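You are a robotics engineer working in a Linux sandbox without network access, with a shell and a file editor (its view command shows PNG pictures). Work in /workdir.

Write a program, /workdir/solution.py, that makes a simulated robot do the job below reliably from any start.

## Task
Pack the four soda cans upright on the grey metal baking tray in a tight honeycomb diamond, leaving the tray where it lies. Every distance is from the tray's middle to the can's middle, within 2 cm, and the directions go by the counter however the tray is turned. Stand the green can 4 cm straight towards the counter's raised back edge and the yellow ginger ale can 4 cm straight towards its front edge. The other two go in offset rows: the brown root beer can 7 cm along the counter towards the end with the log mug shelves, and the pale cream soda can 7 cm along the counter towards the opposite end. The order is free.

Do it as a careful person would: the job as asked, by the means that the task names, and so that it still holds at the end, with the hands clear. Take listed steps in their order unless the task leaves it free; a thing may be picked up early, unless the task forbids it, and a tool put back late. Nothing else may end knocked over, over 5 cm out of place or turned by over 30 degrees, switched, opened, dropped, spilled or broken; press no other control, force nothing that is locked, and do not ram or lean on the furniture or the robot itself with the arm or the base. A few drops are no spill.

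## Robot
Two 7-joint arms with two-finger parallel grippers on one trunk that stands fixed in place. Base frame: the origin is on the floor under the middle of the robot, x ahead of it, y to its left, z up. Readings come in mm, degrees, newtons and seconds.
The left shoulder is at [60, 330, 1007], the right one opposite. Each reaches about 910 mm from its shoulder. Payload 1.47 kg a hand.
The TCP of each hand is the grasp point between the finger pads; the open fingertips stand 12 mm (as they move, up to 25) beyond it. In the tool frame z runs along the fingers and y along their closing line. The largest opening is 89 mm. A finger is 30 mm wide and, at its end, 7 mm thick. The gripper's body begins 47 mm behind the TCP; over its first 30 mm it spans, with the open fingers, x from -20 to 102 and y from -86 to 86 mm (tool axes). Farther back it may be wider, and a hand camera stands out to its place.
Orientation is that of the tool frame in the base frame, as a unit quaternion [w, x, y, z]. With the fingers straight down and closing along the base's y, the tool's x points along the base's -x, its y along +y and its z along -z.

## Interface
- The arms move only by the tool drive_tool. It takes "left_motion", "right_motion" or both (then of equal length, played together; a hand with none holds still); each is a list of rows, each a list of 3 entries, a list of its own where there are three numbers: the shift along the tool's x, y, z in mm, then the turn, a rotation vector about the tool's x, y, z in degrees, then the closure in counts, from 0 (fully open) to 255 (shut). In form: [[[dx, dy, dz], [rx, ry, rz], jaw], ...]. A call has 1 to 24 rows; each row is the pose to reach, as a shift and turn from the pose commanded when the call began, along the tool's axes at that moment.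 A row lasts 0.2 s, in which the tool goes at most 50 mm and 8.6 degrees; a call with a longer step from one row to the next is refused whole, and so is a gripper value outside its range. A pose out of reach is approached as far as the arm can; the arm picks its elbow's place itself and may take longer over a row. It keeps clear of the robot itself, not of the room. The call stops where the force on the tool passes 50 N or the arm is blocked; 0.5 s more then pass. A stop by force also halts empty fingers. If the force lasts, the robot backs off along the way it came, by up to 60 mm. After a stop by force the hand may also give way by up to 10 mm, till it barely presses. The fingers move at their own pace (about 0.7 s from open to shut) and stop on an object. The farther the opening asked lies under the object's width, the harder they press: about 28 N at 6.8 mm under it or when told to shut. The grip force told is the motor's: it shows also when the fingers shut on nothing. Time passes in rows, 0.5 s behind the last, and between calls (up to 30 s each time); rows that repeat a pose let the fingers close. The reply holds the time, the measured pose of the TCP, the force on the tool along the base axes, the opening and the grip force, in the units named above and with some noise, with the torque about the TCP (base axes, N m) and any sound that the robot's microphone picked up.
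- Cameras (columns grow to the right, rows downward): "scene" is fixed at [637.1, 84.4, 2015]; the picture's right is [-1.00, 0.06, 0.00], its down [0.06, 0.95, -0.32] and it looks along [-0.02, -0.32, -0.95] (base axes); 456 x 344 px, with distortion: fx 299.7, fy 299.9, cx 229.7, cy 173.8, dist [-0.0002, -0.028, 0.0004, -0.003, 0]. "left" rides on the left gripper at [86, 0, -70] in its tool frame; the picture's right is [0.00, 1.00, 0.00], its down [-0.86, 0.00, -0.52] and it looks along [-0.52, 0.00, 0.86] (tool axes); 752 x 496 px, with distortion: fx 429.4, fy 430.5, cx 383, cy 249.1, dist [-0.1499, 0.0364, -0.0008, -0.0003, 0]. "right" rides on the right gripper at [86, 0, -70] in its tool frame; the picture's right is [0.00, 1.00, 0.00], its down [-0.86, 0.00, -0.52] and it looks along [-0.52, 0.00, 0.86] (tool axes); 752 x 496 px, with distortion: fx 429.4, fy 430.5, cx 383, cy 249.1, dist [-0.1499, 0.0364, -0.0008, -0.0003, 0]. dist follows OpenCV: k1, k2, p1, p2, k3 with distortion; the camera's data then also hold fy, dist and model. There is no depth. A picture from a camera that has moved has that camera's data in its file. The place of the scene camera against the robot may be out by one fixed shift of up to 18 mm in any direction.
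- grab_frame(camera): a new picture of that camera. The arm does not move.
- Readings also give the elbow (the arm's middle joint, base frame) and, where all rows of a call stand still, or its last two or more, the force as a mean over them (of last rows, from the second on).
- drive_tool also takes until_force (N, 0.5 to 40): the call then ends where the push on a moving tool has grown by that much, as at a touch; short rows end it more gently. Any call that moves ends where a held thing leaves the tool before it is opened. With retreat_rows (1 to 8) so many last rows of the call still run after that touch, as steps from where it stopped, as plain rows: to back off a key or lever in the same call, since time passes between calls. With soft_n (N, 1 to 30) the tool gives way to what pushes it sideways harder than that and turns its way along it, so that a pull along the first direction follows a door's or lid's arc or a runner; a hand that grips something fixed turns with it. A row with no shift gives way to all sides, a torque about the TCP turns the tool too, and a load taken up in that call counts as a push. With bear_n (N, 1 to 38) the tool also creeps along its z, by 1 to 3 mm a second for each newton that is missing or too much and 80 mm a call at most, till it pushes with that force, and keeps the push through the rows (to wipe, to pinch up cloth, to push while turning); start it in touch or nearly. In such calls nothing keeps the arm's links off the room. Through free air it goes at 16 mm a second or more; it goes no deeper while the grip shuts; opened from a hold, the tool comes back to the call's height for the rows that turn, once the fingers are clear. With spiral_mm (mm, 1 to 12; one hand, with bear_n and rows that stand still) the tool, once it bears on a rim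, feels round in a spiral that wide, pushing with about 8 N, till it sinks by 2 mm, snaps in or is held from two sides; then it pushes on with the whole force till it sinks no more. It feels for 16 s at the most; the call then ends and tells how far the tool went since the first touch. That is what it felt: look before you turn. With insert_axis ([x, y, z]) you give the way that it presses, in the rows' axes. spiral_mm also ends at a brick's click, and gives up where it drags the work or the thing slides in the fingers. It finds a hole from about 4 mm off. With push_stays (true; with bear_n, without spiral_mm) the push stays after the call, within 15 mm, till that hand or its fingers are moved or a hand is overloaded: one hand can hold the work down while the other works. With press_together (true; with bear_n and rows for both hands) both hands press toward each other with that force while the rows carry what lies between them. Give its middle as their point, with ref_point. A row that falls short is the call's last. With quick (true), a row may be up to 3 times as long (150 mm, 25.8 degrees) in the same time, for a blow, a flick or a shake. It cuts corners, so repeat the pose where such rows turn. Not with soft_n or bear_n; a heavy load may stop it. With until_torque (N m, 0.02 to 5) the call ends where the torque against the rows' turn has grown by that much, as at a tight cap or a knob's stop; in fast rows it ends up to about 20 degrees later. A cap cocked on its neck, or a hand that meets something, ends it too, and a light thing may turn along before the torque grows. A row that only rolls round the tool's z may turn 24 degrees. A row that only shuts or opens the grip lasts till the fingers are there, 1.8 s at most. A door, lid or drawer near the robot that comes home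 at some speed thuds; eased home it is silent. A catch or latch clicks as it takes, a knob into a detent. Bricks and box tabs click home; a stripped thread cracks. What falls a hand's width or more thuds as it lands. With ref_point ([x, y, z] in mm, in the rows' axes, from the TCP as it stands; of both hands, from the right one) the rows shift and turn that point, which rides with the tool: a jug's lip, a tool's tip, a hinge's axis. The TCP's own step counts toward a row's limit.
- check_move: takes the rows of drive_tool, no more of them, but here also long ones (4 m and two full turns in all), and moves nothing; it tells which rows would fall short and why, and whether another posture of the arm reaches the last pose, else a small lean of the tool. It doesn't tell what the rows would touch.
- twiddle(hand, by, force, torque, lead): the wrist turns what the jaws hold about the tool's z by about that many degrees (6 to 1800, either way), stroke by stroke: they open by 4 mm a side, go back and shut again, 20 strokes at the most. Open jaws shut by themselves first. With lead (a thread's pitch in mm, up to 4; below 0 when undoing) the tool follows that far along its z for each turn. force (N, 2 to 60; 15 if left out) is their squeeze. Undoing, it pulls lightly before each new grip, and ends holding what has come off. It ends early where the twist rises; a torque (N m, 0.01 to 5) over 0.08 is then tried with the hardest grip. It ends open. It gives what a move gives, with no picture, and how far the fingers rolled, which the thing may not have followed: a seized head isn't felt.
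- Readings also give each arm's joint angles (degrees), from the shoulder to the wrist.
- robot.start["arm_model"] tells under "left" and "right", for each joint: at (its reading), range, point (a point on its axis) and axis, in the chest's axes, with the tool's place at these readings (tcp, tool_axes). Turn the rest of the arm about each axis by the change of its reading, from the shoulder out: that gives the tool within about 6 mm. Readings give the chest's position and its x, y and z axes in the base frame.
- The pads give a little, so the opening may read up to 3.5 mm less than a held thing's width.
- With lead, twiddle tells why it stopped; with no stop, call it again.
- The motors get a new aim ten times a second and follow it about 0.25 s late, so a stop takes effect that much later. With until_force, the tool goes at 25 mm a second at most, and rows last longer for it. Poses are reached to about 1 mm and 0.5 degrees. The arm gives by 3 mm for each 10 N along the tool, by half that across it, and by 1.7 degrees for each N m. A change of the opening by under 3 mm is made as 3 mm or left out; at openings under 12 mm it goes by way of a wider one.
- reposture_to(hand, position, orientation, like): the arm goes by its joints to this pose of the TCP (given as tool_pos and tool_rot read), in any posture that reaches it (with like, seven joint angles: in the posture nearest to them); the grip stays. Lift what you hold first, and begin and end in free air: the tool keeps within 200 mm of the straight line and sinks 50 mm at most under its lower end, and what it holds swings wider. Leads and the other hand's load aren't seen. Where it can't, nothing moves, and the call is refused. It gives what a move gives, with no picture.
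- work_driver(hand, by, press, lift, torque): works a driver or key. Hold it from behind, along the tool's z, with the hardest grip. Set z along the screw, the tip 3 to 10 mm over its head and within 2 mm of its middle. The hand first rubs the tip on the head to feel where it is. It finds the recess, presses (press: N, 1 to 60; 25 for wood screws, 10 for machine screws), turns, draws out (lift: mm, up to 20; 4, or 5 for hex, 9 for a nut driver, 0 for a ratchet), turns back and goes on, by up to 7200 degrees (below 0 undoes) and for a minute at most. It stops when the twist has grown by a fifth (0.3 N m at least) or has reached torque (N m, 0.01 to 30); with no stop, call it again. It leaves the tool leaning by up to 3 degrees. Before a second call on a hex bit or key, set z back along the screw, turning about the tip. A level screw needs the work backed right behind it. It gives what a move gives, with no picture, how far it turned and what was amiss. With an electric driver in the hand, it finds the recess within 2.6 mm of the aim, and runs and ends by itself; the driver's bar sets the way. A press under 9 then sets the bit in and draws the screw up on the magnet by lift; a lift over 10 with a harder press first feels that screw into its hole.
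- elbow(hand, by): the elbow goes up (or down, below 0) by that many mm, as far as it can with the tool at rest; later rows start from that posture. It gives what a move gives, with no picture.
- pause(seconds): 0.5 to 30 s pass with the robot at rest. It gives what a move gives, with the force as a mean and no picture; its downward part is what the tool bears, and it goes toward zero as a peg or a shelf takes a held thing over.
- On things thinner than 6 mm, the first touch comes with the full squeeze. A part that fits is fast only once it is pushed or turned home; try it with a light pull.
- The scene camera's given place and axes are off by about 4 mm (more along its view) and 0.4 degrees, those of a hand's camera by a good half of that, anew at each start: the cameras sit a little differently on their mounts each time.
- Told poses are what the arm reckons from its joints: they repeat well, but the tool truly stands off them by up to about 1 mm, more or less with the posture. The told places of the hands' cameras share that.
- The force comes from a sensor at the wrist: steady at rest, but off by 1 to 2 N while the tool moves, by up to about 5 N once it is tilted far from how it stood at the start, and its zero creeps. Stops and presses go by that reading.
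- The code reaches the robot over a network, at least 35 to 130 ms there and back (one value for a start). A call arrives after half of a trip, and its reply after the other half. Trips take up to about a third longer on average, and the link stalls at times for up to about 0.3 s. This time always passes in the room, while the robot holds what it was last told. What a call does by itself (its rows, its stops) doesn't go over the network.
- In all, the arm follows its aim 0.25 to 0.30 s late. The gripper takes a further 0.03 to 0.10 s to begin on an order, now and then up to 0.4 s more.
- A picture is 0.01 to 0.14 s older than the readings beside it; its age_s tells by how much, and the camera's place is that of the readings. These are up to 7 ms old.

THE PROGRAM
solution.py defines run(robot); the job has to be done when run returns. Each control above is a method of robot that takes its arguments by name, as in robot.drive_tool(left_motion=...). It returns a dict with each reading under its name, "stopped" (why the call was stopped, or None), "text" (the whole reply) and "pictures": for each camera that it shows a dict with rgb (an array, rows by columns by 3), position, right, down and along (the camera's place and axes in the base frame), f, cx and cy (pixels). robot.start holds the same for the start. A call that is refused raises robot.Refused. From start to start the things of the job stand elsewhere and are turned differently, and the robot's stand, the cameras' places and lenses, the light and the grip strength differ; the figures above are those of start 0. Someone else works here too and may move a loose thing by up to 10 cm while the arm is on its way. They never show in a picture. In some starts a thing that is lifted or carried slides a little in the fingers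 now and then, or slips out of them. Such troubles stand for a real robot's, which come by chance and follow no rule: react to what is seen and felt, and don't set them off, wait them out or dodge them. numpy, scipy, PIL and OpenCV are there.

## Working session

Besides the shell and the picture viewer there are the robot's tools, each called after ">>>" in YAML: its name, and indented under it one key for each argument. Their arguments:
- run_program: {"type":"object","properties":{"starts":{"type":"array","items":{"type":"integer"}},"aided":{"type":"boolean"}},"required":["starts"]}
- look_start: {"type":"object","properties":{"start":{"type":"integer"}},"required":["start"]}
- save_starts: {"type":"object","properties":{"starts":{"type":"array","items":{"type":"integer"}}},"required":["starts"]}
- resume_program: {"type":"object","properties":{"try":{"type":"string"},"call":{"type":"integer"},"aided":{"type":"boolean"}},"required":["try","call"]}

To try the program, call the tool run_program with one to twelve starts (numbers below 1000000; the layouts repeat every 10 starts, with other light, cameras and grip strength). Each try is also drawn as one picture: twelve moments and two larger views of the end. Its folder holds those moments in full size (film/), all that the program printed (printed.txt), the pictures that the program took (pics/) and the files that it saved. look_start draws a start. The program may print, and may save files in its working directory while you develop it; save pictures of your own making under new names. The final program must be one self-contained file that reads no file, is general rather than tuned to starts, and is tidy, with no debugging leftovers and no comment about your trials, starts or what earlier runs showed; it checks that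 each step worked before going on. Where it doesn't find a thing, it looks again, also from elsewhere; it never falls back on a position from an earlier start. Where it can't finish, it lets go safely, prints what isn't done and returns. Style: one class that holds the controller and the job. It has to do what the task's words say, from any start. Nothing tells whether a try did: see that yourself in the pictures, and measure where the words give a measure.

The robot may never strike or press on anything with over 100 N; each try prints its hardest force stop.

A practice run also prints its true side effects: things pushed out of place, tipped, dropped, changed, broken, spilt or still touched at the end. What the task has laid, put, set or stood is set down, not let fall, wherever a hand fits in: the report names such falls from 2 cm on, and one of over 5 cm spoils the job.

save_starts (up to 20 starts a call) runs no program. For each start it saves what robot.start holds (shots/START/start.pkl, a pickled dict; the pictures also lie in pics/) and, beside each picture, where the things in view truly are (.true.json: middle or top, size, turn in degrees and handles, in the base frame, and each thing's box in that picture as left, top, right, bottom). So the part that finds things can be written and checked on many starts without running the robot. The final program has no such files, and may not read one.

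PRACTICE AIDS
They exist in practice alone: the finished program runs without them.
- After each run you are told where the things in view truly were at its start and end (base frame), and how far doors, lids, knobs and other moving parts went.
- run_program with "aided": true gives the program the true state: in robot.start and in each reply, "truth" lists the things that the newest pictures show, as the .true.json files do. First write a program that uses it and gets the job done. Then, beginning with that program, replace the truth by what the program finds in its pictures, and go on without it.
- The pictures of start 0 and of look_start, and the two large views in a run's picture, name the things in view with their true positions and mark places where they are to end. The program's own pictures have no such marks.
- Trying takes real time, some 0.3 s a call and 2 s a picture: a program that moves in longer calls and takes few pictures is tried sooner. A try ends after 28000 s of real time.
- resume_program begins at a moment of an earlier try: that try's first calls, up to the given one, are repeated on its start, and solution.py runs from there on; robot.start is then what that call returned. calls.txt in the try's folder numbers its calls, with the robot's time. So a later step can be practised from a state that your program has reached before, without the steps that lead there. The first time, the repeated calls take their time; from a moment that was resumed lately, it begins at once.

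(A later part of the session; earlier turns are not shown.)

```bash
cd /workdir; sed -n 1,440p solution.py
```

```text
"""Pack four soda cans upright on a baking tray in a honeycomb diamond.

Both hand cameras survey the counter. One can at a time is then gripped from the
side, carried low round the others and stood down by touch, until a survey shows
all four in place. Lengths are in mm and angles in degrees, in the base frame.
"""
from functools import cache
from itertools import combinations, product
from types import SimpleNamespace

import cv2
import numpy as np
from scipy import ndimage, sparse
from scipy.interpolate import interp1d
from scipy.optimize import linear_sum_assignment
from scipy.signal import fftconvolve
from scipy.sparse.csgraph import dijkstra
from scipy.spatial.transform import Rotation, Slerp

# The counter and its things.
COUNTER_Z = 910.0
CAN_RADIUS, CAN_HEIGHT, LID_RADIUS = 33.0, 122.0, 26.3
LID_Z = COUNTER_Z + CAN_HEIGHT
# The circles that a can's top shows, as (radius, height): the lid's rim and the shoulder.
CAN_CIRCLES = [(LID_RADIUS, LID_Z + 2), (LID_RADIUS + 3, LID_Z + 2),
               (CAN_RADIUS, LID_Z - 11), (CAN_RADIUS, LID_Z - 13)]
TRAY_HALF, TRAY_CORNER = np.array([133.0, 193.5]), 20.0
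TRAY_FLOOR, RIM_HEIGHT = 4.0, 18.0
AREA_MIDDLE, AREA_HALF = np.array([800.0, 0.0]), np.array([340.0, 700.0])

# Places from the tray's middle, in packing order: (towards the raised back edge,
# towards the mug shelves). Facing the back edge, the shelves are at the left end.
# Each place lies a few mm outwards, which leaves room for a finger between cans.
PLACES = {"green": (43.0, 0.0), "root beer": (0.0, 74.0),
          "cream soda": (0.0, -74.0), "ginger ale": (-43.0, 0.0)}
# A can this near its place is packed, and stays so until it is seen that far off.
IN_PLACE, DISTURBED = 10.0, 15.0
MOST_MOVES, MOST_LEGS = 30, 40

# The cans' colours, as logarithms of red, green and blue against the counter's.
COLOURS = {"green": (-0.8, -0.55, -0.75), "root beer": (-0.7, -0.95, -1.1),
           "cream soda": (-0.2, -0.25, -0.25), "ginger ale": (-0.1, -0.25, -0.8)}
GREENNESS = np.float32([-0.5, 1.0, -0.5])
FAINT_EDGE = 0.03

# The robot.
SIDES = {"left": 1.0, "right": -1.0}
ARM_LENGTH, WRIST_TO_TCP, WRIST_OFFSET = 648.9, 247.0, 76.0
WIDEST, MIDDLING, NARROW, EMPTY = 88.9, 82.0, 76.0, 45.0

# Where the hands look from: (x, out from the tray, over the counter, turn inwards).
LOOKOUTS = [(400.0, 220.0, 500.0, 19.0), (440.0, 150.0, 450.0, -12.0), (430.0, 320.0, 450.0, 36.0)]

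# A grip is (dip of the fingers under the level, depth of the TCP under the lid).
# The deepest of each dip leaves the lid just clear of the palm.
DEEPEST = {55: 36, 50: 37, 45: 38, 40: 40, 35: 43, 30: 44, 25: 44, 20: 44}
GRIPS = [(dip, depth) for dip in DEEPEST for depth in (DEEPEST[dip], 29, 21)]
AXIS_AHEAD = 8.0
CARRY_LIFT = 36.0

# The planner's grid, the gaps that it needs and likes, and the cost of an easy move.
CELL, YAWS = 14.0, np.arange(-80.0, 81.0, 8.0)
LEAST_GAP, AMPLE = 3.0, 22.0
EASY = 25.0


def heading(yaw):
    """Level unit vectors (..., 2) that point along yaw."""
    return np.stack([np.cos(np.radians(yaw)), np.sin(np.radians(yaw))], -1)


def turned(xy, yaw):
    """The level vectors xy, turned by yaw."""
    xy, (c, s) = np.asarray(xy, float), np.moveaxis(heading(yaw), -1, 0)
    return np.stack([c * xy[..., 0] - s * xy[..., 1], s * xy[..., 0] + c * xy[..., 1]], -1)


def bearing(xy):
    return np.degrees(np.arctan2(xy[..., 1], xy[..., 0]))


def length(vectors):
    return np.linalg.norm(vectors, axis=-1)


def at_height(xy, z):
    return np.stack(np.broadcast_arrays(xy[..., 0], xy[..., 1], z), -1)


def patch(half, cell):
    """A level grid of points round the origin."""
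    nx, ny = np.broadcast_to(np.int32(np.divide(half, cell)), 2)
    return cell * np.moveaxis(np.mgrid[-nx:nx + 1, -ny:ny + 1], 0, -1)


def work_area(cell):
    """A level grid over the part of the counter that lies before the robot."""
    return AREA_MIDDLE + patch(AREA_HALF, cell)


def tray_outline(xy):
    """Distance from the tray's outline, in the tray's frame; below 0 inside it."""
    over = np.abs(xy) - TRAY_HALF + TRAY_CORNER
    return length(np.maximum(over, 0)) + np.minimum(over.max(-1), 0) - TRAY_CORNER


def tool_axes(yaw, dip):
    """Fingers along yaw, dipped under the level, closing level, the camera on top."""
    return Rotation.from_euler("ZYX", [yaw, dip - 90.0, 180.0], degrees=True).as_matrix()


class CanPacker:
    """Finds the tray and the cans, plans the moves and makes them."""

    def __init__(self, robot):
        self.robot = robot
        self.readings = robot.start
        self.shoulder = {hand: np.add(robot.start["chest position"],
                                      robot.start["arm_model"][hand]["point"][0])
                         for hand in SIDES}
        self.opening = dict.fromkeys(SIDES, WIDEST)
        self.counter = None
        self.tray = None
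        self.cans = {}
        self.doubts = {}
        self.begun = None
        self.setbacks = []

    # ------------------------------------------------------------------ motion

    def pose(self, hand):
        axes = Rotation.from_quat(np.roll(self.readings[f"{hand}_tool_rot"], -1)).as_matrix()
        return np.array(self.readings[f"{hand}_tool_pos"], float), axes

    def width(self, hand):
        return self.readings[f"{hand}_grip_width"]

    def play(self, hand, poses, **options):
        """Drive through the poses, one a row. False if the robot stopped on the way."""
        jaw = int(round(255 * (1 - self.opening[hand] / WIDEST)))
        for first in range(0, len(poses), 24):
            origin, axes = self.pose(hand)
            rows = [[((tcp - origin) @ axes).tolist(),
                     Rotation.from_matrix(axes.T @ aim).as_rotvec(degrees=True).tolist(), jaw]
                    for tcp, aim in poses[first:first + 24]]
            try:
                self.readings = self.robot.drive_tool(**{f"{hand}_motion": rows}, **options)
            except self.robot.Refused:
                return False
            if self.readings["stopped"]:
                return False
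        return True

    def glide(self, hand, poses, step=20.0, **options):
        """Go through the poses at step mm a row. True if the hand got to the last."""
        poses = [self.pose(hand), *poses]
        points = np.array([tcp for tcp, _ in poses])
        turns = Rotation.from_matrix([axes for _, axes in poses])
        angles = np.degrees((turns[:-1].inv() * turns[1:]).magnitude())
        rows = np.maximum(length(np.diff(points, axis=0)) / step, angles / min(step / 5, 7))
        marks = np.concatenate([[0], np.cumsum(rows + 1e-6)])
        times = np.linspace(0, marks[-1], int(np.ceil(marks[-1])) + 1)[1:]
        way = zip(interp1d(marks, points, axis=0)(times), Slerp(marks, turns)(times).as_matrix())
        moved = self.play(hand, [*way, poses[-1]], **options)
        return moved and length(self.pose(hand)[0] - points[-1]) < 8

    def set_opening(self, hand, opening):
        self.opening[hand] = opening
        self.play(hand, [self.pose(hand)] * 2)

    def go_to_lookout(self, hand, lookout):
        """Go there by the joints, so that the arm ends with its elbow up."""
        x, out, up, inwards = lookout
        y = SIDES[hand] * out + (self.tray.xy[1] if self.tray else 0.0)
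        tcp = np.array([x, np.clip(y, -520, 520), COUNTER_Z + up])
        axes = tool_axes(-SIDES[hand] * inwards, 32.0)
        if length(self.pose(hand)[0] - tcp) < 35:
            return
        turn = -SIDES[hand] * float(bearing(tcp - WRIST_TO_TCP * axes[:, 2] - self.shoulder[hand]))
        try:
            self.readings = self.robot.reposture_to(
                hand=hand, position=tcp.tolist(),
                orientation=np.roll(Rotation.from_matrix(axes).as_quat(), 1).tolist(),
                like=[turn, -25.0, 0.0, 115.0, 0.0, 55.0, 0.0])
        except self.robot.Refused:
            self.glide(hand, [(tcp, axes)], 40)

    # ------------------------------------------------------------------- sight

    def look(self, camera):
        """A view: a new picture's log colours, its lens, and where no finger hides it."""
        picture = self.robot.grab_frame(camera=camera)["pictures"][camera]
        view = SimpleNamespace(
            eye=np.array(picture["position"], float),
            axes=np.array([picture[key] for key in ("right", "down", "along")], float),
            focal=np.array([picture["f"], picture.get("fy", picture["f"])]),
            centre=np.array([picture["cx"], picture["cy"]]),
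            dist=picture.get("dist", np.zeros(5)),
            colour=np.log(np.float32(picture["rgb"]) + 20),
            clear=np.ones(np.shape(picture["rgb"])[:2], np.float32))
        if camera in SIDES:
            tcp, axes = self.pose(camera)
            half = self.width(camera) / 2
            for side in (-1, 1):
                finger = product((-19, 19), (side * (half - 3), side * (half + 17)), (-32, 24))
                self.hide(view, tcp + np.array(list(finger)) @ axes.T)
        return view

    def hide(self, view, points):
        outline = np.int32(self.pixels(view, points.reshape(-1, 3)))
        cv2.fillConvexPoly(view.clear, cv2.convexHull(outline), 0)

    @staticmethod
    def pixels(view, points):
        local = (points - view.eye) @ view.axes.T
        flat = local[..., :2] / np.maximum(local[..., 2:], 1.0)
        x, y = np.moveaxis(flat / np.maximum(length(flat) / 2, 1)[..., None], -1, 0)
        k1, k2, p1, p2, k3 = view.dist
        r2 = x * x + y * y
        scale = 1 + r2 * (k1 + r2 * (k2 + r2 * k3))
        bent = np.stack([x * scale + 2 * p1 * x * y + p2 * (r2 + 2 * x * x),
                         y * scale + 2 * p2 * x * y + p1 * (r2 + 2 * y * y)], -1)
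        return bent * view.focal + view.centre

    def sample(self, view, points, blur=0.0):
        """The colours at a grid of points, and which of them the view shows."""
        where = np.float32(self.pixels(view, points))
        picture = cv2.GaussianBlur(view.colour, (0, 0), max(blur, 0.6))
        colours = cv2.remap(picture, where, None, cv2.INTER_LINEAR, None, cv2.BORDER_REPLICATE)
        return colours, cv2.remap(view.clear, where, None, cv2.INTER_LINEAR) > 0.99

    def edges(self, view, grid, z):
        """Edges on a level grid, as complex numbers of size up to 1.

        Rises point to the greener side, which is the counter's. Lines have twice
        the angle of any edge's normal.
        """
        pixels_a_cell = length(grid[1, 0] - grid[0, 0]) * view.focal[0] / (view.eye[2] - z)
        colours, shown = self.sample(view, at_height(grid, z), 0.3 * pixels_a_cell)
        colours = cv2.GaussianBlur(2 * colours - colours.mean(-1, keepdims=True), (0, 0), 0.8)
        dx, dy = np.gradient(colours, axis=(0, 1))
        slopes = (dx + 1j * dy) * shown[..., None]
        rises = slopes @ GREENNESS
        return SimpleNamespace(
            rises=rises / np.hypot(np.abs(rises), FAINT_EDGE), shown=shown,
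            lines=(slopes ** 2).mean(-1) / ((np.abs(slopes) ** 2).mean(-1) + FAINT_EDGE ** 2))

    @staticmethod
    def stencil(distance, blur, order=1):
        """The edges that an outline makes, from a map of the distance to it."""
        dx, dy = np.gradient(distance)
        weight = np.exp(-0.5 * (distance / blur) ** 2)
        return np.complex64(weight / weight.sum() * np.exp(1j * order * np.arctan2(dy, dx)))

    @staticmethod
    def match(edges, stencil):
        return fftconvolve(edges, np.conj(stencil[::-1, ::-1]), "same").real

    def fit_outline(self, views, outline, reach, z, grid, yaws, spread=0.0):
        """Where, and how turned, an outline (a distance function) fits the views best.

        Views that disagree by up to twice the spread meet halfway.
        """
        cell = length(grid[1, 0] - grid[0, 0])
        rises = sum(self.edges(view, grid, z).rises for view in views)
        fits = []
        for yaw in yaws:
            score = self.match(rises, self.stencil(outline(turned(patch(reach, cell), -yaw)), cell))
            smooth = ndimage.gaussian_filter(score, spread / cell)
            best = np.unravel_index(smooth.argmax(), score.shape)
            fits.append(SimpleNamespace(score=score.max(), xy=grid[best], yaw=yaw))
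        return max(fits, key=lambda fit: fit.score)

    def find_counter(self, views):
        """The direction to the counter's back edge and where its front edge is, or None."""
        edge = self.fit_outline(views, lambda xy: xy[..., 0], (200, 450), COUNTER_Z,
                                patch((200, 600), 4.0) + (520, 0), np.arange(-20.0, 21.0))
        if edge.score < 0.4:
            return None
        return SimpleNamespace(yaw=edge.yaw, front=edge.xy @ heading(edge.yaw))

    def find_tray(self, views):
        """The tray's middle and turn, or None."""
        shape = views, tray_outline, 240, COUNTER_Z + RIM_HEIGHT
        rough = self.fit_outline(*shape, work_area(5.0), np.arange(-90, 90, 4.5))
        tray = self.fit_outline(*shape, rough.xy + patch(240, 2.0), rough.yaw + np.arange(-3, 4), 6)
        return tray if tray.score > 0.35 else None

    def sight_cans(self, view):
        """Upright cans in one view: a whole, colourless, round lid on a can's body."""
        cell, above = 2.0, view.eye[2] - LID_Z - 2
        grid = work_area(cell)
        edges = self.edges(view, grid, LID_Z + 2)
        ring = self.stencil(length(patch(CAN_RADIUS + 2, cell)) - LID_RADIUS, 1.2, order=2)
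        lids = self.match(edges.lines, ring)
        whole = self.match(np.float32(edges.shown), np.abs(ring)) > 0.93

        def along(xy, angles, z):
            """Mean edge along points of the can's wall, at the best of a few radii."""
            wall = xy + (CAN_RADIUS + np.arange(-3, 4.0))[:, None, None] * heading(angles)
            seen = view.eye[:2] + (wall - view.eye[:2]) * np.c_[above / (view.eye[2] - z)]
            lines = ndimage.map_coordinates(edges.lines, (seen - grid[0, 0]).T / cell, order=1).T
            return (lines * np.exp(-2j * np.radians(angles))).real.mean(-1).max()

        sightings, heights = [], COUNTER_Z + np.linspace(15, 102, 10)
        peaks = whole & (lids > 0.3) & (lids == ndimage.maximum_filter(lids, 9))
        for xy, rim in zip(grid[peaks], lids[peaks]):
            away, facing = length(view.eye[:2] - xy), bearing(view.eye[:2] - xy)
            flank = np.degrees(np.arccos(CAN_RADIUS / max(away, CAN_RADIUS)))
            front = facing + flank * np.linspace(-0.7, 0.7, 9)
            body = np.mean([along(xy, facing + flank, heights), along(xy, facing - flank, heights),
                            along(xy, front, COUNTER_Z + 10), along(xy, front, LID_Z - 13)])
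            tint = self.sample(view, at_height(xy + patch(16, cell), LID_Z))[0] @ GREENNESS
            stain = max(np.percentile(tint, 90) - np.median(tint) - 0.04, 0)
            expected = any(length(xy - known) < 20 for known in self.cans.values())
            slant = away / above
            score = rim + 0.45 * min(slant, 1) * (body - rim) - 2 * stain + 0.1 * expected
            if score > 0.46 and slant < 1.8:
                doubt = 3.5 + above * (1 + slant ** 2) / 80
                sightings.append(SimpleNamespace(xy=xy, score=score, doubt=doubt))
        best = []
        for sighting in sorted(sightings, key=lambda sighting: -sighting.score):
            if all(length(sighting.xy - other.xy) > 55 for other in best):
                sighting.xy = self.centre_can(view, sighting.xy)
                best.append(sighting)
        return best

    def centre_can(self, view, xy):
        """The spot near xy where both the lid's rim and the shoulder fit best."""
        around, distance = patch(48, 1.0), length(patch(36, 1.0))
        score = sum(self.match(self.edges(view, xy + around, z).lines,
                               self.stencil(distance - radius, 1.2, order=2))
                    for radius, z in CAN_CIRCLES)
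        near = length(around) < 13
        return xy + around[near][score[near].argmax()]

    def find_cans(self, views):
        """The cans that the views show, the surest first, each with a bound on its error."""
        groups = []
        for sighting in (sighting for view in views for sighting in self.sight_cans(view)):
            near = [group for group in groups if length(group[0].xy - sighting.xy) < 40]
            if near:
                near[0].append(sighting)
            else:
                groups.append([sighting])
        cans = []
        for group in groups:
            doubts = np.array([sighting.doubt for sighting in group])
            xy = np.average([sighting.xy for sighting in group], axis=0, weights=doubts ** -3)
            score = sum(sighting.score for sighting in group)
            if score > 0.55:
                cans.append(SimpleNamespace(xy=xy, score=score, doubt=doubts.min()))
        return sorted(cans, key=lambda can: -can.score)

    def colour_shares(self, views, can, cans):
        """How much of a can's visible wall has each of COLOURS; slanted views count more."""
        votes, total = np.zeros(len(COLOURS)), 0.05
        heights = np.linspace(COUNTER_Z + 25, LID_Z - 25, 16)[:, None]
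        for view in views:
            counter, shown = self.sample(view, at_height(work_area(12.0), COUNTER_Z))
            to_eye = view.eye[:2] - can.xy
            front = heading(bearing(to_eye) + np.arange(-50, 51, 5))
            wall = at_height(can.xy + CAN_RADIUS * front, heights)
            colours, clear = self.sample(view, wall)
            rays = wall + (view.eye - wall) * np.multiply.outer(
                np.linspace(0, 1, 8), (LID_Z - heights) / (view.eye[2] - heights))[..., None]
            for other in cans:
                if other is not can:
                    clear &= length(rays[..., :2] - other.xy).min(0) > CAN_RADIUS + 3
            if clear.any() and shown.any():
                off = colours[clear, None] - np.median(counter[shown], 0) - list(COLOURS.values())
                nearest = length(off - 0.8 * off.mean(-1, keepdims=True)).argmin(-1)
                weight = np.clip(length(to_eye) / (view.eye[2] - LID_Z) - 0.3, 0, 0.7) / clear.size
                votes += weight * np.bincount(nearest, minlength=len(COLOURS))
                total += weight * len(nearest)
        return dict(zip(COLOURS, votes / total))

    def update_cans(self, views, held=None):
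        """Name the cans in view by colour and last place, and note where they stand.

        Views that a held can partly hides are trusted less.
        Returns the share of its own colour for each can that was seen.
        """
        names = [name for name in PLACES if name != held]
        cans = self.find_cans(views)[:len(names)]
        shares = [self.colour_shares(views, can, cans) for can in cans]
        costs = [[min(length(can.xy - self.cans.get(name, np.inf)) / 50, 1.2) - share[name]
                  for name in names] for can, share in zip(cans, shares)]
        seen = {}
        for i, j in zip(*linear_sum_assignment(np.reshape(costs, (-1, len(names))))):
            self.note_can(names[j], cans[i].xy, cans[i].doubt + (5 if held else 0))
            seen[names[j]] = shares[i][names[j]]
        return seen

    def note_can(self, name, xy, doubt):
        """Take a sighting that is better or shows a move; average one that is as good."""
        old_xy, old_doubt = self.cans.get(name, np.inf), self.doubts.get(name, np.inf)
        if doubt < old_doubt - 1.5 or length(xy - old_xy) > doubt + old_doubt + 3:
            self.cans[name], self.doubts[name] = xy, doubt
        elif doubt < old_doubt + 1.5:
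            self.cans[name] = (old_xy + xy) / 2

    def update_tray(self, views, tolerance):
        """Note where the tray is, if it is off by more than that. False if it isn't seen.

        Cans that stand on a tray that was moved have gone along with it.
        """
        tray = self.find_tray(views)
        if tray is None:
            return False
        self.tray = self.tray or tray
        shift, turn = tray.xy - self.tray.xy, (tray.yaw - self.tray.yaw + 90) % 180 - 90
        for name, xy in self.cans.items():
            if length(shift) > 25 and self.off_tray(xy) < 0:
                self.cans[name], self.doubts[name] = xy + shift, np.inf
        if max(length(shift), abs(turn)) > tolerance:
            self.tray = tray
        return True

    def lid_lines(self, view, move, centre, half):
        """Fine edges round a lid's centre, on a level grid that is turned with the hand."""
        yaw = bearing(self.pose(move.hand)[1][:, 2])
        return self.edges(view, centre[:2] + turned(patch(half, 0.5), yaw), centre[2]).lines

    def lid_pattern(self, view, move, centre):
        """The look of a lid, by which it is found again in later views."""
        return self.lid_lines(view, move, centre, 30) * (length(patch(30, 0.5)) < LID_RADIUS + 2)

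    def lid_shift(self, view, move, centre, pattern):
        """How far the lid with that pattern is from centre: (ahead, to the left, down)."""
        drops = np.arange(-6.0, CARRY_LIFT + 22, 2.0)
        levels = (self.lid_lines(view, move, centre - (0, 0, drop), 50) for drop in drops)
        scores = np.array([self.match(lines, pattern) for lines in levels])
        level, i, j = np.unravel_index(scores.argmax(), scores.shape)
        return np.append(patch(50, 0.5)[i, j], drops[level])

    # ---------------------------------------------------------------- planning

    @staticmethod
    def hand_spheres(opening):
```

```bash
cd /workdir; sed -n 441,900p solution.py
```

```text
        """Spheres (x, y, z, radius) in the tool frame that make up hand and forearm."""
        half = opening / 2
        swing = np.arcsin((half - 9.0) / 55.0)
        out = 55.0 * np.cos(swing) - 42.0
        pivot, heel = (half + 11, out - 34), (half + 26, out - 49)
        bend = (35 + 50.5 * np.sin(swing + 0.4), 50.5 * np.cos(swing + 0.4) - 91)
        bars = [((half + 3.5, out + 9), (half + 3.5, out - 23), 12.5, 3.5),
                ((half + 9, out + 1), (half + 9, out - 26), 4.0, 3.5),
                (pivot, (20, -76), 9.0, 6.0), (pivot, heel, 4.0, 7.0),
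                (heel, bend, 1.0, 7.5), (bend, (35, -91), 1.0, 7.5)]
        bars += [((0, z), (43, z), x, 10.0)
                 for z, x in ((-57, 13), (-72, 18), (-88, 21), (-105, 24), (-125, 27), (-145, 29))]
        spheres = [(x, side * y, z, radius) for a, b, wide, radius in bars
                   for y, z in np.linspace(a, b, 5)
                   for x in np.linspace(-wide, wide, 1 + int(wide // 4)) * (wide >= 4)
                   for side in (-1, 1)]
        spheres += [(-50, y, z, 4) for y in (-14, 0, 14) for z in (-83, -97, -112)]
        spheres += [(0, 0, z, 44) for z in (-175, -210, -245)]
        spheres += [(-WRIST_OFFSET - 0.5 * back, y, -WRIST_TO_TCP - 0.87 * back, 48)
                    for back in (0, 50, 100, 150) for y in (-80, -40, 0, 40, 80)]
        return np.array(spheres, float)

    @staticmethod
    def way_out(grip):
        """Steps (back, up) that take the open fingers from a can to above its lid."""
        return np.array([(0.0, 0.0), (0.0, grip[1] + 6.0), (22.0, grip[1] + 48.0)])

    @cache
    def footprint(self, grip, opening):
        """Map of the gap between the hand and another can, by that can's place.

        The hand either comes and goes with that opening or (None) carries a can.
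        """
        if opening is None:
            spheres, steps = self.hand_spheres(2 * CAN_RADIUS), [(0.0, CARRY_LIFT - 5)]
        else:
            way = self.way_out(grip)
            spheres, steps = self.hand_spheres(opening), [way[0], way[1:].mean(0)]
        centres = spheres[:, :3] @ tool_axes(0, grip[0]).T - (AXIS_AHEAD, 0, grip[1])
        cells = np.moveaxis(np.mgrid[-520:124:4.0, -220:224:4.0], 0, -1)
        gap = np.minimum(length(cells) - 2 * CAN_RADIUS, AMPLE)
        for back, up in steps:
            for (x, y, z), radius in zip(centres + (-back, 0, up), spheres[:, 3]):
                if z - radius < AMPLE:
                    aside = np.hypot(cells[..., 0] - x, cells[..., 1] - y) - CAN_RADIUS
                    gap = np.minimum(gap, np.hypot(np.maximum(aside, 0), max(z, 0)) - radius)
        return gap

    def room(self, grip, opening, xy, yaw, others):
        """Least gap to the other cans while the hand is at a can that stands at xy."""
        gap = np.full(np.broadcast_shapes(np.shape(xy)[:-1], np.shape(yaw)), AMPLE)
        footprint = self.footprint(grip, opening)
        for other in others:
            cell = (turned(other - xy, -yaw) + (520, 220)).reshape(-1, 2).T / 4
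            found = ndimage.map_coordinates(footprint, cell, order=1, cval=AMPLE)
            gap = np.minimum(gap, found.reshape(gap.shape))
        return gap

    @staticmethod
    def grip_point(grip, xy, yaw, up=0.0, back=0.0):
        """Where the TCP is when the hand grips a can at xy, then goes up and back."""
        return at_height(xy - (AXIS_AHEAD + back) * heading(yaw), LID_Z - grip[1] + up)

    def slack(self, hand, tcp, yaw, dip):
        """How much farther the arm could stretch than this pose needs."""
        fingers = at_height(np.cos(np.radians(dip)) * heading(yaw), -np.sin(np.radians(dip)))
        wrist = tcp - WRIST_TO_TCP * fingers - self.shoulder[hand]
        along = (wrist * fingers).sum(-1)
        across = length(wrist - along[..., None] * fingers)
        return ARM_LENGTH - np.hypot(along, across - WRIST_OFFSET)

    def strain(self, hand, grip, opening, xy, yaw, others):
        """Cost of a pose by its gaps, its reach and the wrist's twist; inf if unfit."""
        back, up = (0.0, CARRY_LIFT) if opening is None else self.way_out(grip)[-1]
        slack = np.minimum(*(self.slack(hand, self.grip_point(grip, xy, yaw, *step), yaw, grip[0])
                             for step in ((CARRY_LIFT + 5, 0.0), (up, back))))
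        gap = self.room(grip, opening, xy, yaw, others)
        twist = np.abs(yaw - bearing(xy - self.shoulder[hand][:2]))
        cost = (((AMPLE - gap) / 5) ** 2 + (np.maximum(35 - slack, 0) / 12) ** 2
                + (twist / 30) ** 2)
        return np.where((gap > LEAST_GAP) & (slack > 5) & (twist < 62), cost, np.inf)

    def stances(self, hand, grip, xy, others):
        """Cost, for each of YAWS, of taking or leaving a can at xy (..., 2)."""
        xy = np.asarray(xy)[..., None, :]
        awkward = ((grip[0] - 42) / 12) ** 2 + max(40 - grip[1], 0) / 4
        return self.strain(hand, grip, NARROW, xy, YAWS, others) + awkward

    def route(self, hand, grip, start, start_costs, goal, others):
        """Cheapest low way for a held can round the others: (cost, rows of x, y, yaw)."""
        low = np.minimum(start, goal) - (230, 130)
        high = np.maximum(start, goal) + (130, 130)
        first, last = np.floor((low - goal) / CELL), np.ceil((high - goal) / CELL)
        xy = goal + CELL * np.moveaxis(np.mgrid[first[0]:last[0] + 1, first[1]:last[1] + 1], 0, -1)
        cost = 1 + self.strain(hand, grip, None, xy[:, :, None], YAWS, others) / 6
        margin = self.inland(xy)
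        cost += ((np.maximum(70 - margin, 0) / 20) ** 2)[..., None]
        cost[margin < min(40, self.inland(start) - CELL)] = np.inf
        origin = tuple(np.round((start - goal) / CELL - first).astype(int))
        cost[origin] = np.minimum(cost[origin], 10)

        node = np.arange(cost.size).reshape(cost.shape)
        edges = [(np.full(len(YAWS), cost.size), node[origin], start_costs + 0.01)]
        for step in product((-1, 0, 1), repeat=3):
            if any(step):
                a = tuple(slice(max(-s, 0), n - max(s, 0)) for s, n in zip(step, cost.shape))
                b = tuple(slice(max(s, 0), n - max(-s, 0)) for s, n in zip(step, cost.shape))
                weight = 0.05 * length(step) * (cost[a] + cost[b])
                edges.append((node[a].ravel(), node[b].ravel(), weight.ravel()))
        tails, heads, weights = map(np.concatenate, zip(*edges))
        fit = np.isfinite(weights)
        graph = sparse.csr_matrix((weights[fit], (tails[fit], heads[fit])), (cost.size + 1,) * 2)
        spent, previous = dijkstra(graph, indices=cost.size, return_predecessors=True)

        ends = node[tuple(-first.astype(int))]
        totals = spent[ends] + self.stances(hand, grip, goal, others)
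        if not np.isfinite(totals.min()):
            return np.inf, None
        chain = [ends[totals.argmin()]]
        while previous[chain[-1]] != cost.size:
            chain.append(previous[chain[-1]])
        i, j, k = np.unravel_index(chain[::-1], cost.shape)
        path = np.column_stack([xy[i, j], YAWS[k]])
        path = np.vstack([[*start, path[0, 2]], path[1:-1], path[-1]])
        for _ in range(2):
            path[1:-1] = (path[:-2] + 2 * path[1:-1] + path[2:]) / 4
        return totals.min(), path

    def plan_move(self, start, goal, others):
        """The best way for one hand to take a can from start to goal, or None.

        A hand and a grip that have just got nowhere cost more.
        """
        options = []
        for hand, grip in product(SIDES, GRIPS):
            take, leave = self.stances(hand, grip, np.array([start, goal]), others)
            take += sum(2 + 2 * (grip == move.grip) for move in self.setbacks if move.hand == hand)
            options.append((take.min() + leave.min(), hand, grip, take))
        best = None
        for bound, hand, grip, take in sorted(options, key=lambda option: option[0])[:6]:
            if not np.isfinite(bound) or best is not None and bound + 2 > best.cost:
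                break
            cost, path = self.route(hand, grip, start, take, goal, others)
            if path is not None and (best is None or cost < best.cost):
                best = SimpleNamespace(cost=cost, hand=hand, grip=grip, path=path, goal=goal)
        return best

    def free_spots(self, others):
        """Places round the tray or on its floor where a can may stand for a while."""
        grid = patch((240, 336), 24.0).reshape(-1, 2) - (120, 0)
        spots = self.tray.xy + turned(grid, self.counter.yaw)
        free = self.is_flat(spots, 20) & (self.inland(spots) > 70)
        for other in others:
            free &= length(spots - other) > 2 * CAN_RADIUS + 35
        return spots[free]

    def rank_spots(self, spots, start, goal, others):
        """The spots that a can gets to from start, best first for going on to goal."""
        there, onward = np.full((2, len(spots)), np.inf)
        for hand, grip in product(SIDES, GRIPS):
            take, leave = self.stances(hand, grip, np.array([start, goal]), others).min(-1)
            if np.isfinite(min(take, leave)):
                between = self.stances(hand, grip, spots, others).min(-1)
                there = np.minimum(there, take + between)
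                onward = np.minimum(onward, between + leave)
        detour = length(spots - start) + length(spots - goal)
        cost = there + np.minimum(onward, 100) + detour / 100
        return [spots[k] for k in np.argsort(cost) if np.isfinite(cost[k])]

    def plan_trip(self, start, goal, others):
        """Moves that get a can to goal: one, or two with a new grip between; else None."""
        direct = self.plan_move(start, goal, others)
        if direct and direct.cost < EASY:
            return [direct]
        for spot in self.rank_spots(self.free_spots(others), start, goal, others)[:3]:
            moves = [self.plan_move(start, spot, others), self.plan_move(spot, goal, others)]
            if all(moves) and (not direct or max(move.cost for move in moves) + 5 < direct.cost):
                return moves
        return direct and [direct]

    def plan_aside(self, name, trip):
        """A move that takes this can out of the way of the trip, or None."""
        start, others = self.cans[name], self.others(name)
        spots = self.free_spots(others)
        for move in trip:
            xy, yaws = move.path[:, None, :2], move.path[:, None, 2]
            for opening, part in ((None, slice(None)), (WIDEST, [0, -1])):
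                gap = self.room(move.grip, opening, xy[part] - spots, yaws[part], [np.zeros(2)])
                spots = spots[gap.min(0) > AMPLE - 4]
        for spot in self.rank_spots(spots, start, self.place_of(name), others)[:4]:
            if move := self.plan_move(start, spot, others):
                return move
        return None

    def plan_for(self, name):
        """The next step towards packing this can: (which can to move, the move), or None."""
        start, goal = self.cans[name], self.place_of(name)
        rest = [other for other in reversed(PLACES) if other != name]
        for count in range(len(rest) + 1):
            for gone in combinations(rest, count):
                if trip := self.plan_trip(start, goal, self.others(name, *gone)):
                    if not gone:
                        return name, trip[0]
                    for other in gone:
                        if move := self.plan_aside(other, trip):
                            return other, move
        return None

    def plan_next(self, todo):
        """The next step of the job, or None. A can that was begun on is seen through."""
        for name in sorted(todo, key=lambda name: name != self.begun):
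            if plan := self.plan_for(name):
                self.begun = name
                return plan
        return None

    def others(self, *names):
        return [xy for name, xy in self.cans.items() if name not in names]

    def place_of(self, name):
        return self.tray.xy + turned(PLACES[name], self.counter.yaw)

    def inland(self, xy):
        """Distance of xy behind the counter's front edge."""
        return xy @ heading(self.counter.yaw) - self.counter.front

    def off_tray(self, xy):
        """Distance of xy from the tray's outline; below 0 inside it."""
        return tray_outline(turned(xy - self.tray.xy, -self.tray.yaw))

    def rim_gap(self, xy):
        """Distance of a can at xy from the middle of the tray's rim."""
        return np.abs(self.off_tray(xy) + 6) - CAN_RADIUS

    def is_flat(self, xy, margin):
        """Whether a can at xy stands that far clear of the tray's rim and the counter's edge."""
        return (self.rim_gap(xy) > margin) & (self.inland(xy) > 20 + margin)

    # ----------------------------------------------------------------- the job

    def stance(self, move, index, back=0.0, up=0.0):
        """The hand's pose at a point of the move's path."""
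        xy, yaw = move.path[index, :2], move.path[index, 2]
        return self.grip_point(move.grip, xy, yaw, up, back), tool_axes(yaw, move.grip[0])

    def held_lid(self, move):
        """Where the centre of the held can's lid is, if the can has not slid."""
        tcp, axes = self.pose(move.hand)
        return tcp + np.append(AXIS_AHEAD * heading(bearing(axes[:, 2])), move.grip[1])

    def gaps(self, name, move, opening):
        """Gap to the other cans at each point of the path."""
        return self.room(move.grip, opening, move.path[:, :2], move.path[:, 2], self.others(name))

    def roomy_opening(self, name, move, index):
        """The widest opening that keeps the fingers off the other cans."""
        for opening in (WIDEST, MIDDLING):
            if self.gaps(name, move, opening)[index] > 6:
                return opening
        return NARROW

    def rests(self, name, move, index):
        """The points of the path that the can gets to from index and may be left at."""
        free = self.gaps(name, move, None) > 0
        free[index] = True
        stretches = ndimage.label(free)[0]
        fit = self.is_flat(move.path[:, :2], 14) & (self.gaps(name, move, NARROW) > 0)
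        return np.flatnonzero(fit & (stretches == stretches[index])).tolist()

    def glance(self, move, own_view, held=None):
        """Check on the tray and the standing cans with both hands' cameras."""
        views = [own_view, *(self.look(hand) for hand in SIDES if hand != move.hand)]
        if held:
            lid = self.held_lid(move)
            round_it = lid[:2] + (CAN_RADIUS + 4) * heading(np.arange(0, 360, 20))
            for view in views:
                self.hide(view, at_height(round_it, np.c_[[COUNTER_Z, lid[2]]]))
        self.update_tray(views, 14)
        return self.update_cans(views, held)

    def take(self, name, move):
        """Get the fingers round the can and grip it. False if it is not as planned."""
        hand, (_, over, hover) = move.hand, self.way_out(move.grip)
        self.opening[hand] = WIDEST
        approach = [self.stance(move, 0, *hover + (40, 60)), self.stance(move, 0, *hover)]
        if not self.glide(hand, approach, 40):
            return False
        view = self.look(hand)
        if name not in self.glance(move, view):
            return False
        xy = self.cans[name]
        if length(xy - move.path[0, :2]) > 20 or length(xy - move.goal) < IN_PLACE:
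            return False
        move.path[0, :2] = xy
        last = len(move.path) - 1
        if self.gaps(name, move, NARROW)[0] <= 0 or last not in self.rests(name, move, 0):
            return False
        centre = at_height(xy, LID_Z + TRAY_FLOOR * (self.off_tray(xy) < 0))
        pattern = self.lid_pattern(view, move, centre)
        self.opening[hand] = self.roomy_opening(name, move, 0)
        descent = [self.stance(move, 0, *over), self.stance(move, 0)]
        if not self.glide(hand, descent, 8, until_force=8):
            return False
        if length(self.lid_shift(self.look(hand), move, centre, pattern)[:2]) > 10:
            return False
        self.set_opening(hand, 0.0)
        if abs(self.width(hand) - 2 * CAN_RADIUS) > 5:
            self.set_opening(hand, self.roomy_opening(name, move, 0))
            return False
        return True

    def next_leg(self, move, index, end):
        """The next few points of the path; legs are short near the tray's rim."""
        count = int(np.clip(self.rim_gap(move.path[index, :2]) / CELL + 0.5, 2, 7))
        return np.linspace(index, end, abs(end - index) + 1).astype(int)[1:count + 1]

    def carry(self, name, move):
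        """Take the can along the path and stand it down, checking on it after each leg.

        A can that slides in the fingers, or whose way gets blocked, is stood down at the
        nearest fit point instead. Returns the point of the path where it was left.
        """
        hand, last = move.hand, len(move.path) - 1
        pattern = self.lid_pattern(self.look(hand), move, self.held_lid(move))
        index, unfit, lowered = 0, [], False
        steady = self.glide(hand, [self.stance(move, 0, up=CARRY_LIFT)], 10)
        for _ in range(MOST_LEGS):
            if self.width(hand) < EMPTY:
                break
            view = self.look(hand)
            shift = self.lid_shift(view, move, self.held_lid(move), pattern)
            standing = self.held_lid(move)[2] - shift[2] < LID_Z + 12
            if standing and (lowered or self.width(hand) < 2 * CAN_RADIUS - 5):
                break
            if lowered:
                unfit.append(index)
            steady = steady and length(shift[:2]) < 6 and shift[2] < move.grip[1] / 3
            self.glance(move, view, held=name)
            rests = [k for k in self.rests(name, move, index) if k not in unfit]
            if lowered and not rests:
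                break
            nearest = min(rests, key=lambda k: abs(k - index), default=index)
            end = last if steady and last in rests else nearest
            lowered = end == index
            if lowered:
                self.lower(move, index)
                continue
            lift = CARRY_LIFT + np.clip(shift[2] - 3, 0, 28)
            leg = self.next_leg(move, index, end)
            if self.glide(hand, [self.stance(move, k, up=lift) for k in (index, *leg)]):
                index = leg[-1]
            else:
                steady = False
        else:
            self.lower(move, index)
        return index

    def lower(self, move, index):
        """Go down until the can's foot touches."""
        up = self.pose(move.hand)[0][2] - self.stance(move, index)[0][2]
        way = [self.stance(move, index, up=up), self.stance(move, index, up=-8)]
        self.glide(move.hand, way, 3.5, until_force=5)

    def rise(self, move, back, up):
        """Go straight up to at least that far over the grip's height, and back."""
        tcp, axes = self.pose(move.hand)
        z = max(tcp[2], LID_Z - move.grip[1] + up)
        return at_height(tcp[:2] - back * heading(bearing(axes[:, 2])), z), axes

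    def shift_can(self, name, move):
        """Make one move, as far as it goes well, and get the hand clear again."""
        hand, (_, over, hover) = move.hand, self.way_out(move.grip)
        taken = self.take(name, move)
        index = self.carry(name, move) if taken else 0
        self.setbacks = [] if index else [*self.setbacks, move]
        if taken:
            self.cans[name], self.doubts[name] = self.held_lid(move)[:2], np.inf
            if self.width(hand) > EMPTY:
                self.set_opening(hand, self.roomy_opening(name, move, index))
        self.glide(hand, [self.rise(move, *over), self.rise(move, *hover)], 12)
        if taken:
            self.update_cans([self.look(hand)])
        self.opening[hand] = WIDEST
        self.glide(hand, [self.rise(move, 60, hover[1] + 80)], 30)

    def survey(self):
        """Look at everything, from more places if need be. Returns what was not found."""
        views, known = [], bool(self.cans)
        for lookout in LOOKOUTS:
            for hand in SIDES:
                self.go_to_lookout(hand, lookout)
            views += [self.look(hand) for hand in SIDES]
            if not known:
                self.cans, self.doubts = {}, {}
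            self.counter = self.counter or self.find_counter(views)
            missing = [] if self.counter else ["the counter's edge"]
            if not self.update_tray(views, 6 if known else 0):
                missing.append("the tray")
            seen = self.update_cans(views)
            missing += [f"an upright {name} can" for name in PLACES if name not in seen]
            if not missing and (known or min(seen.values()) > 0.15):
                break
        return missing

    def pack(self):
        """Do the job. Returns what is left undone, or None."""
        self.update_tray([self.look("scene")], 0)
        todo = list(PLACES)
        for moves_made in range(MOST_MOVES + 1):
            if missing := self.survey():
                return f"the cans are not packed; cannot find {', '.join(missing)}"
            todo = [name for name in PLACES if length(self.cans[name] - self.place_of(name))
                    > (IN_PLACE if name in todo else DISTURBED)]
            if not todo:
                return None
            if moves_made == MOST_MOVES or (plan := self.plan_next(todo)) is None:
                return f"cannot get these cans to their places: {', '.join(todo)}"
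            self.shift_can(*plan)


def run(robot):
    undone = CanPacker(robot).pack()
    print(f"Not done: {undone}." if undone else "All four cans stand in their places.")
```

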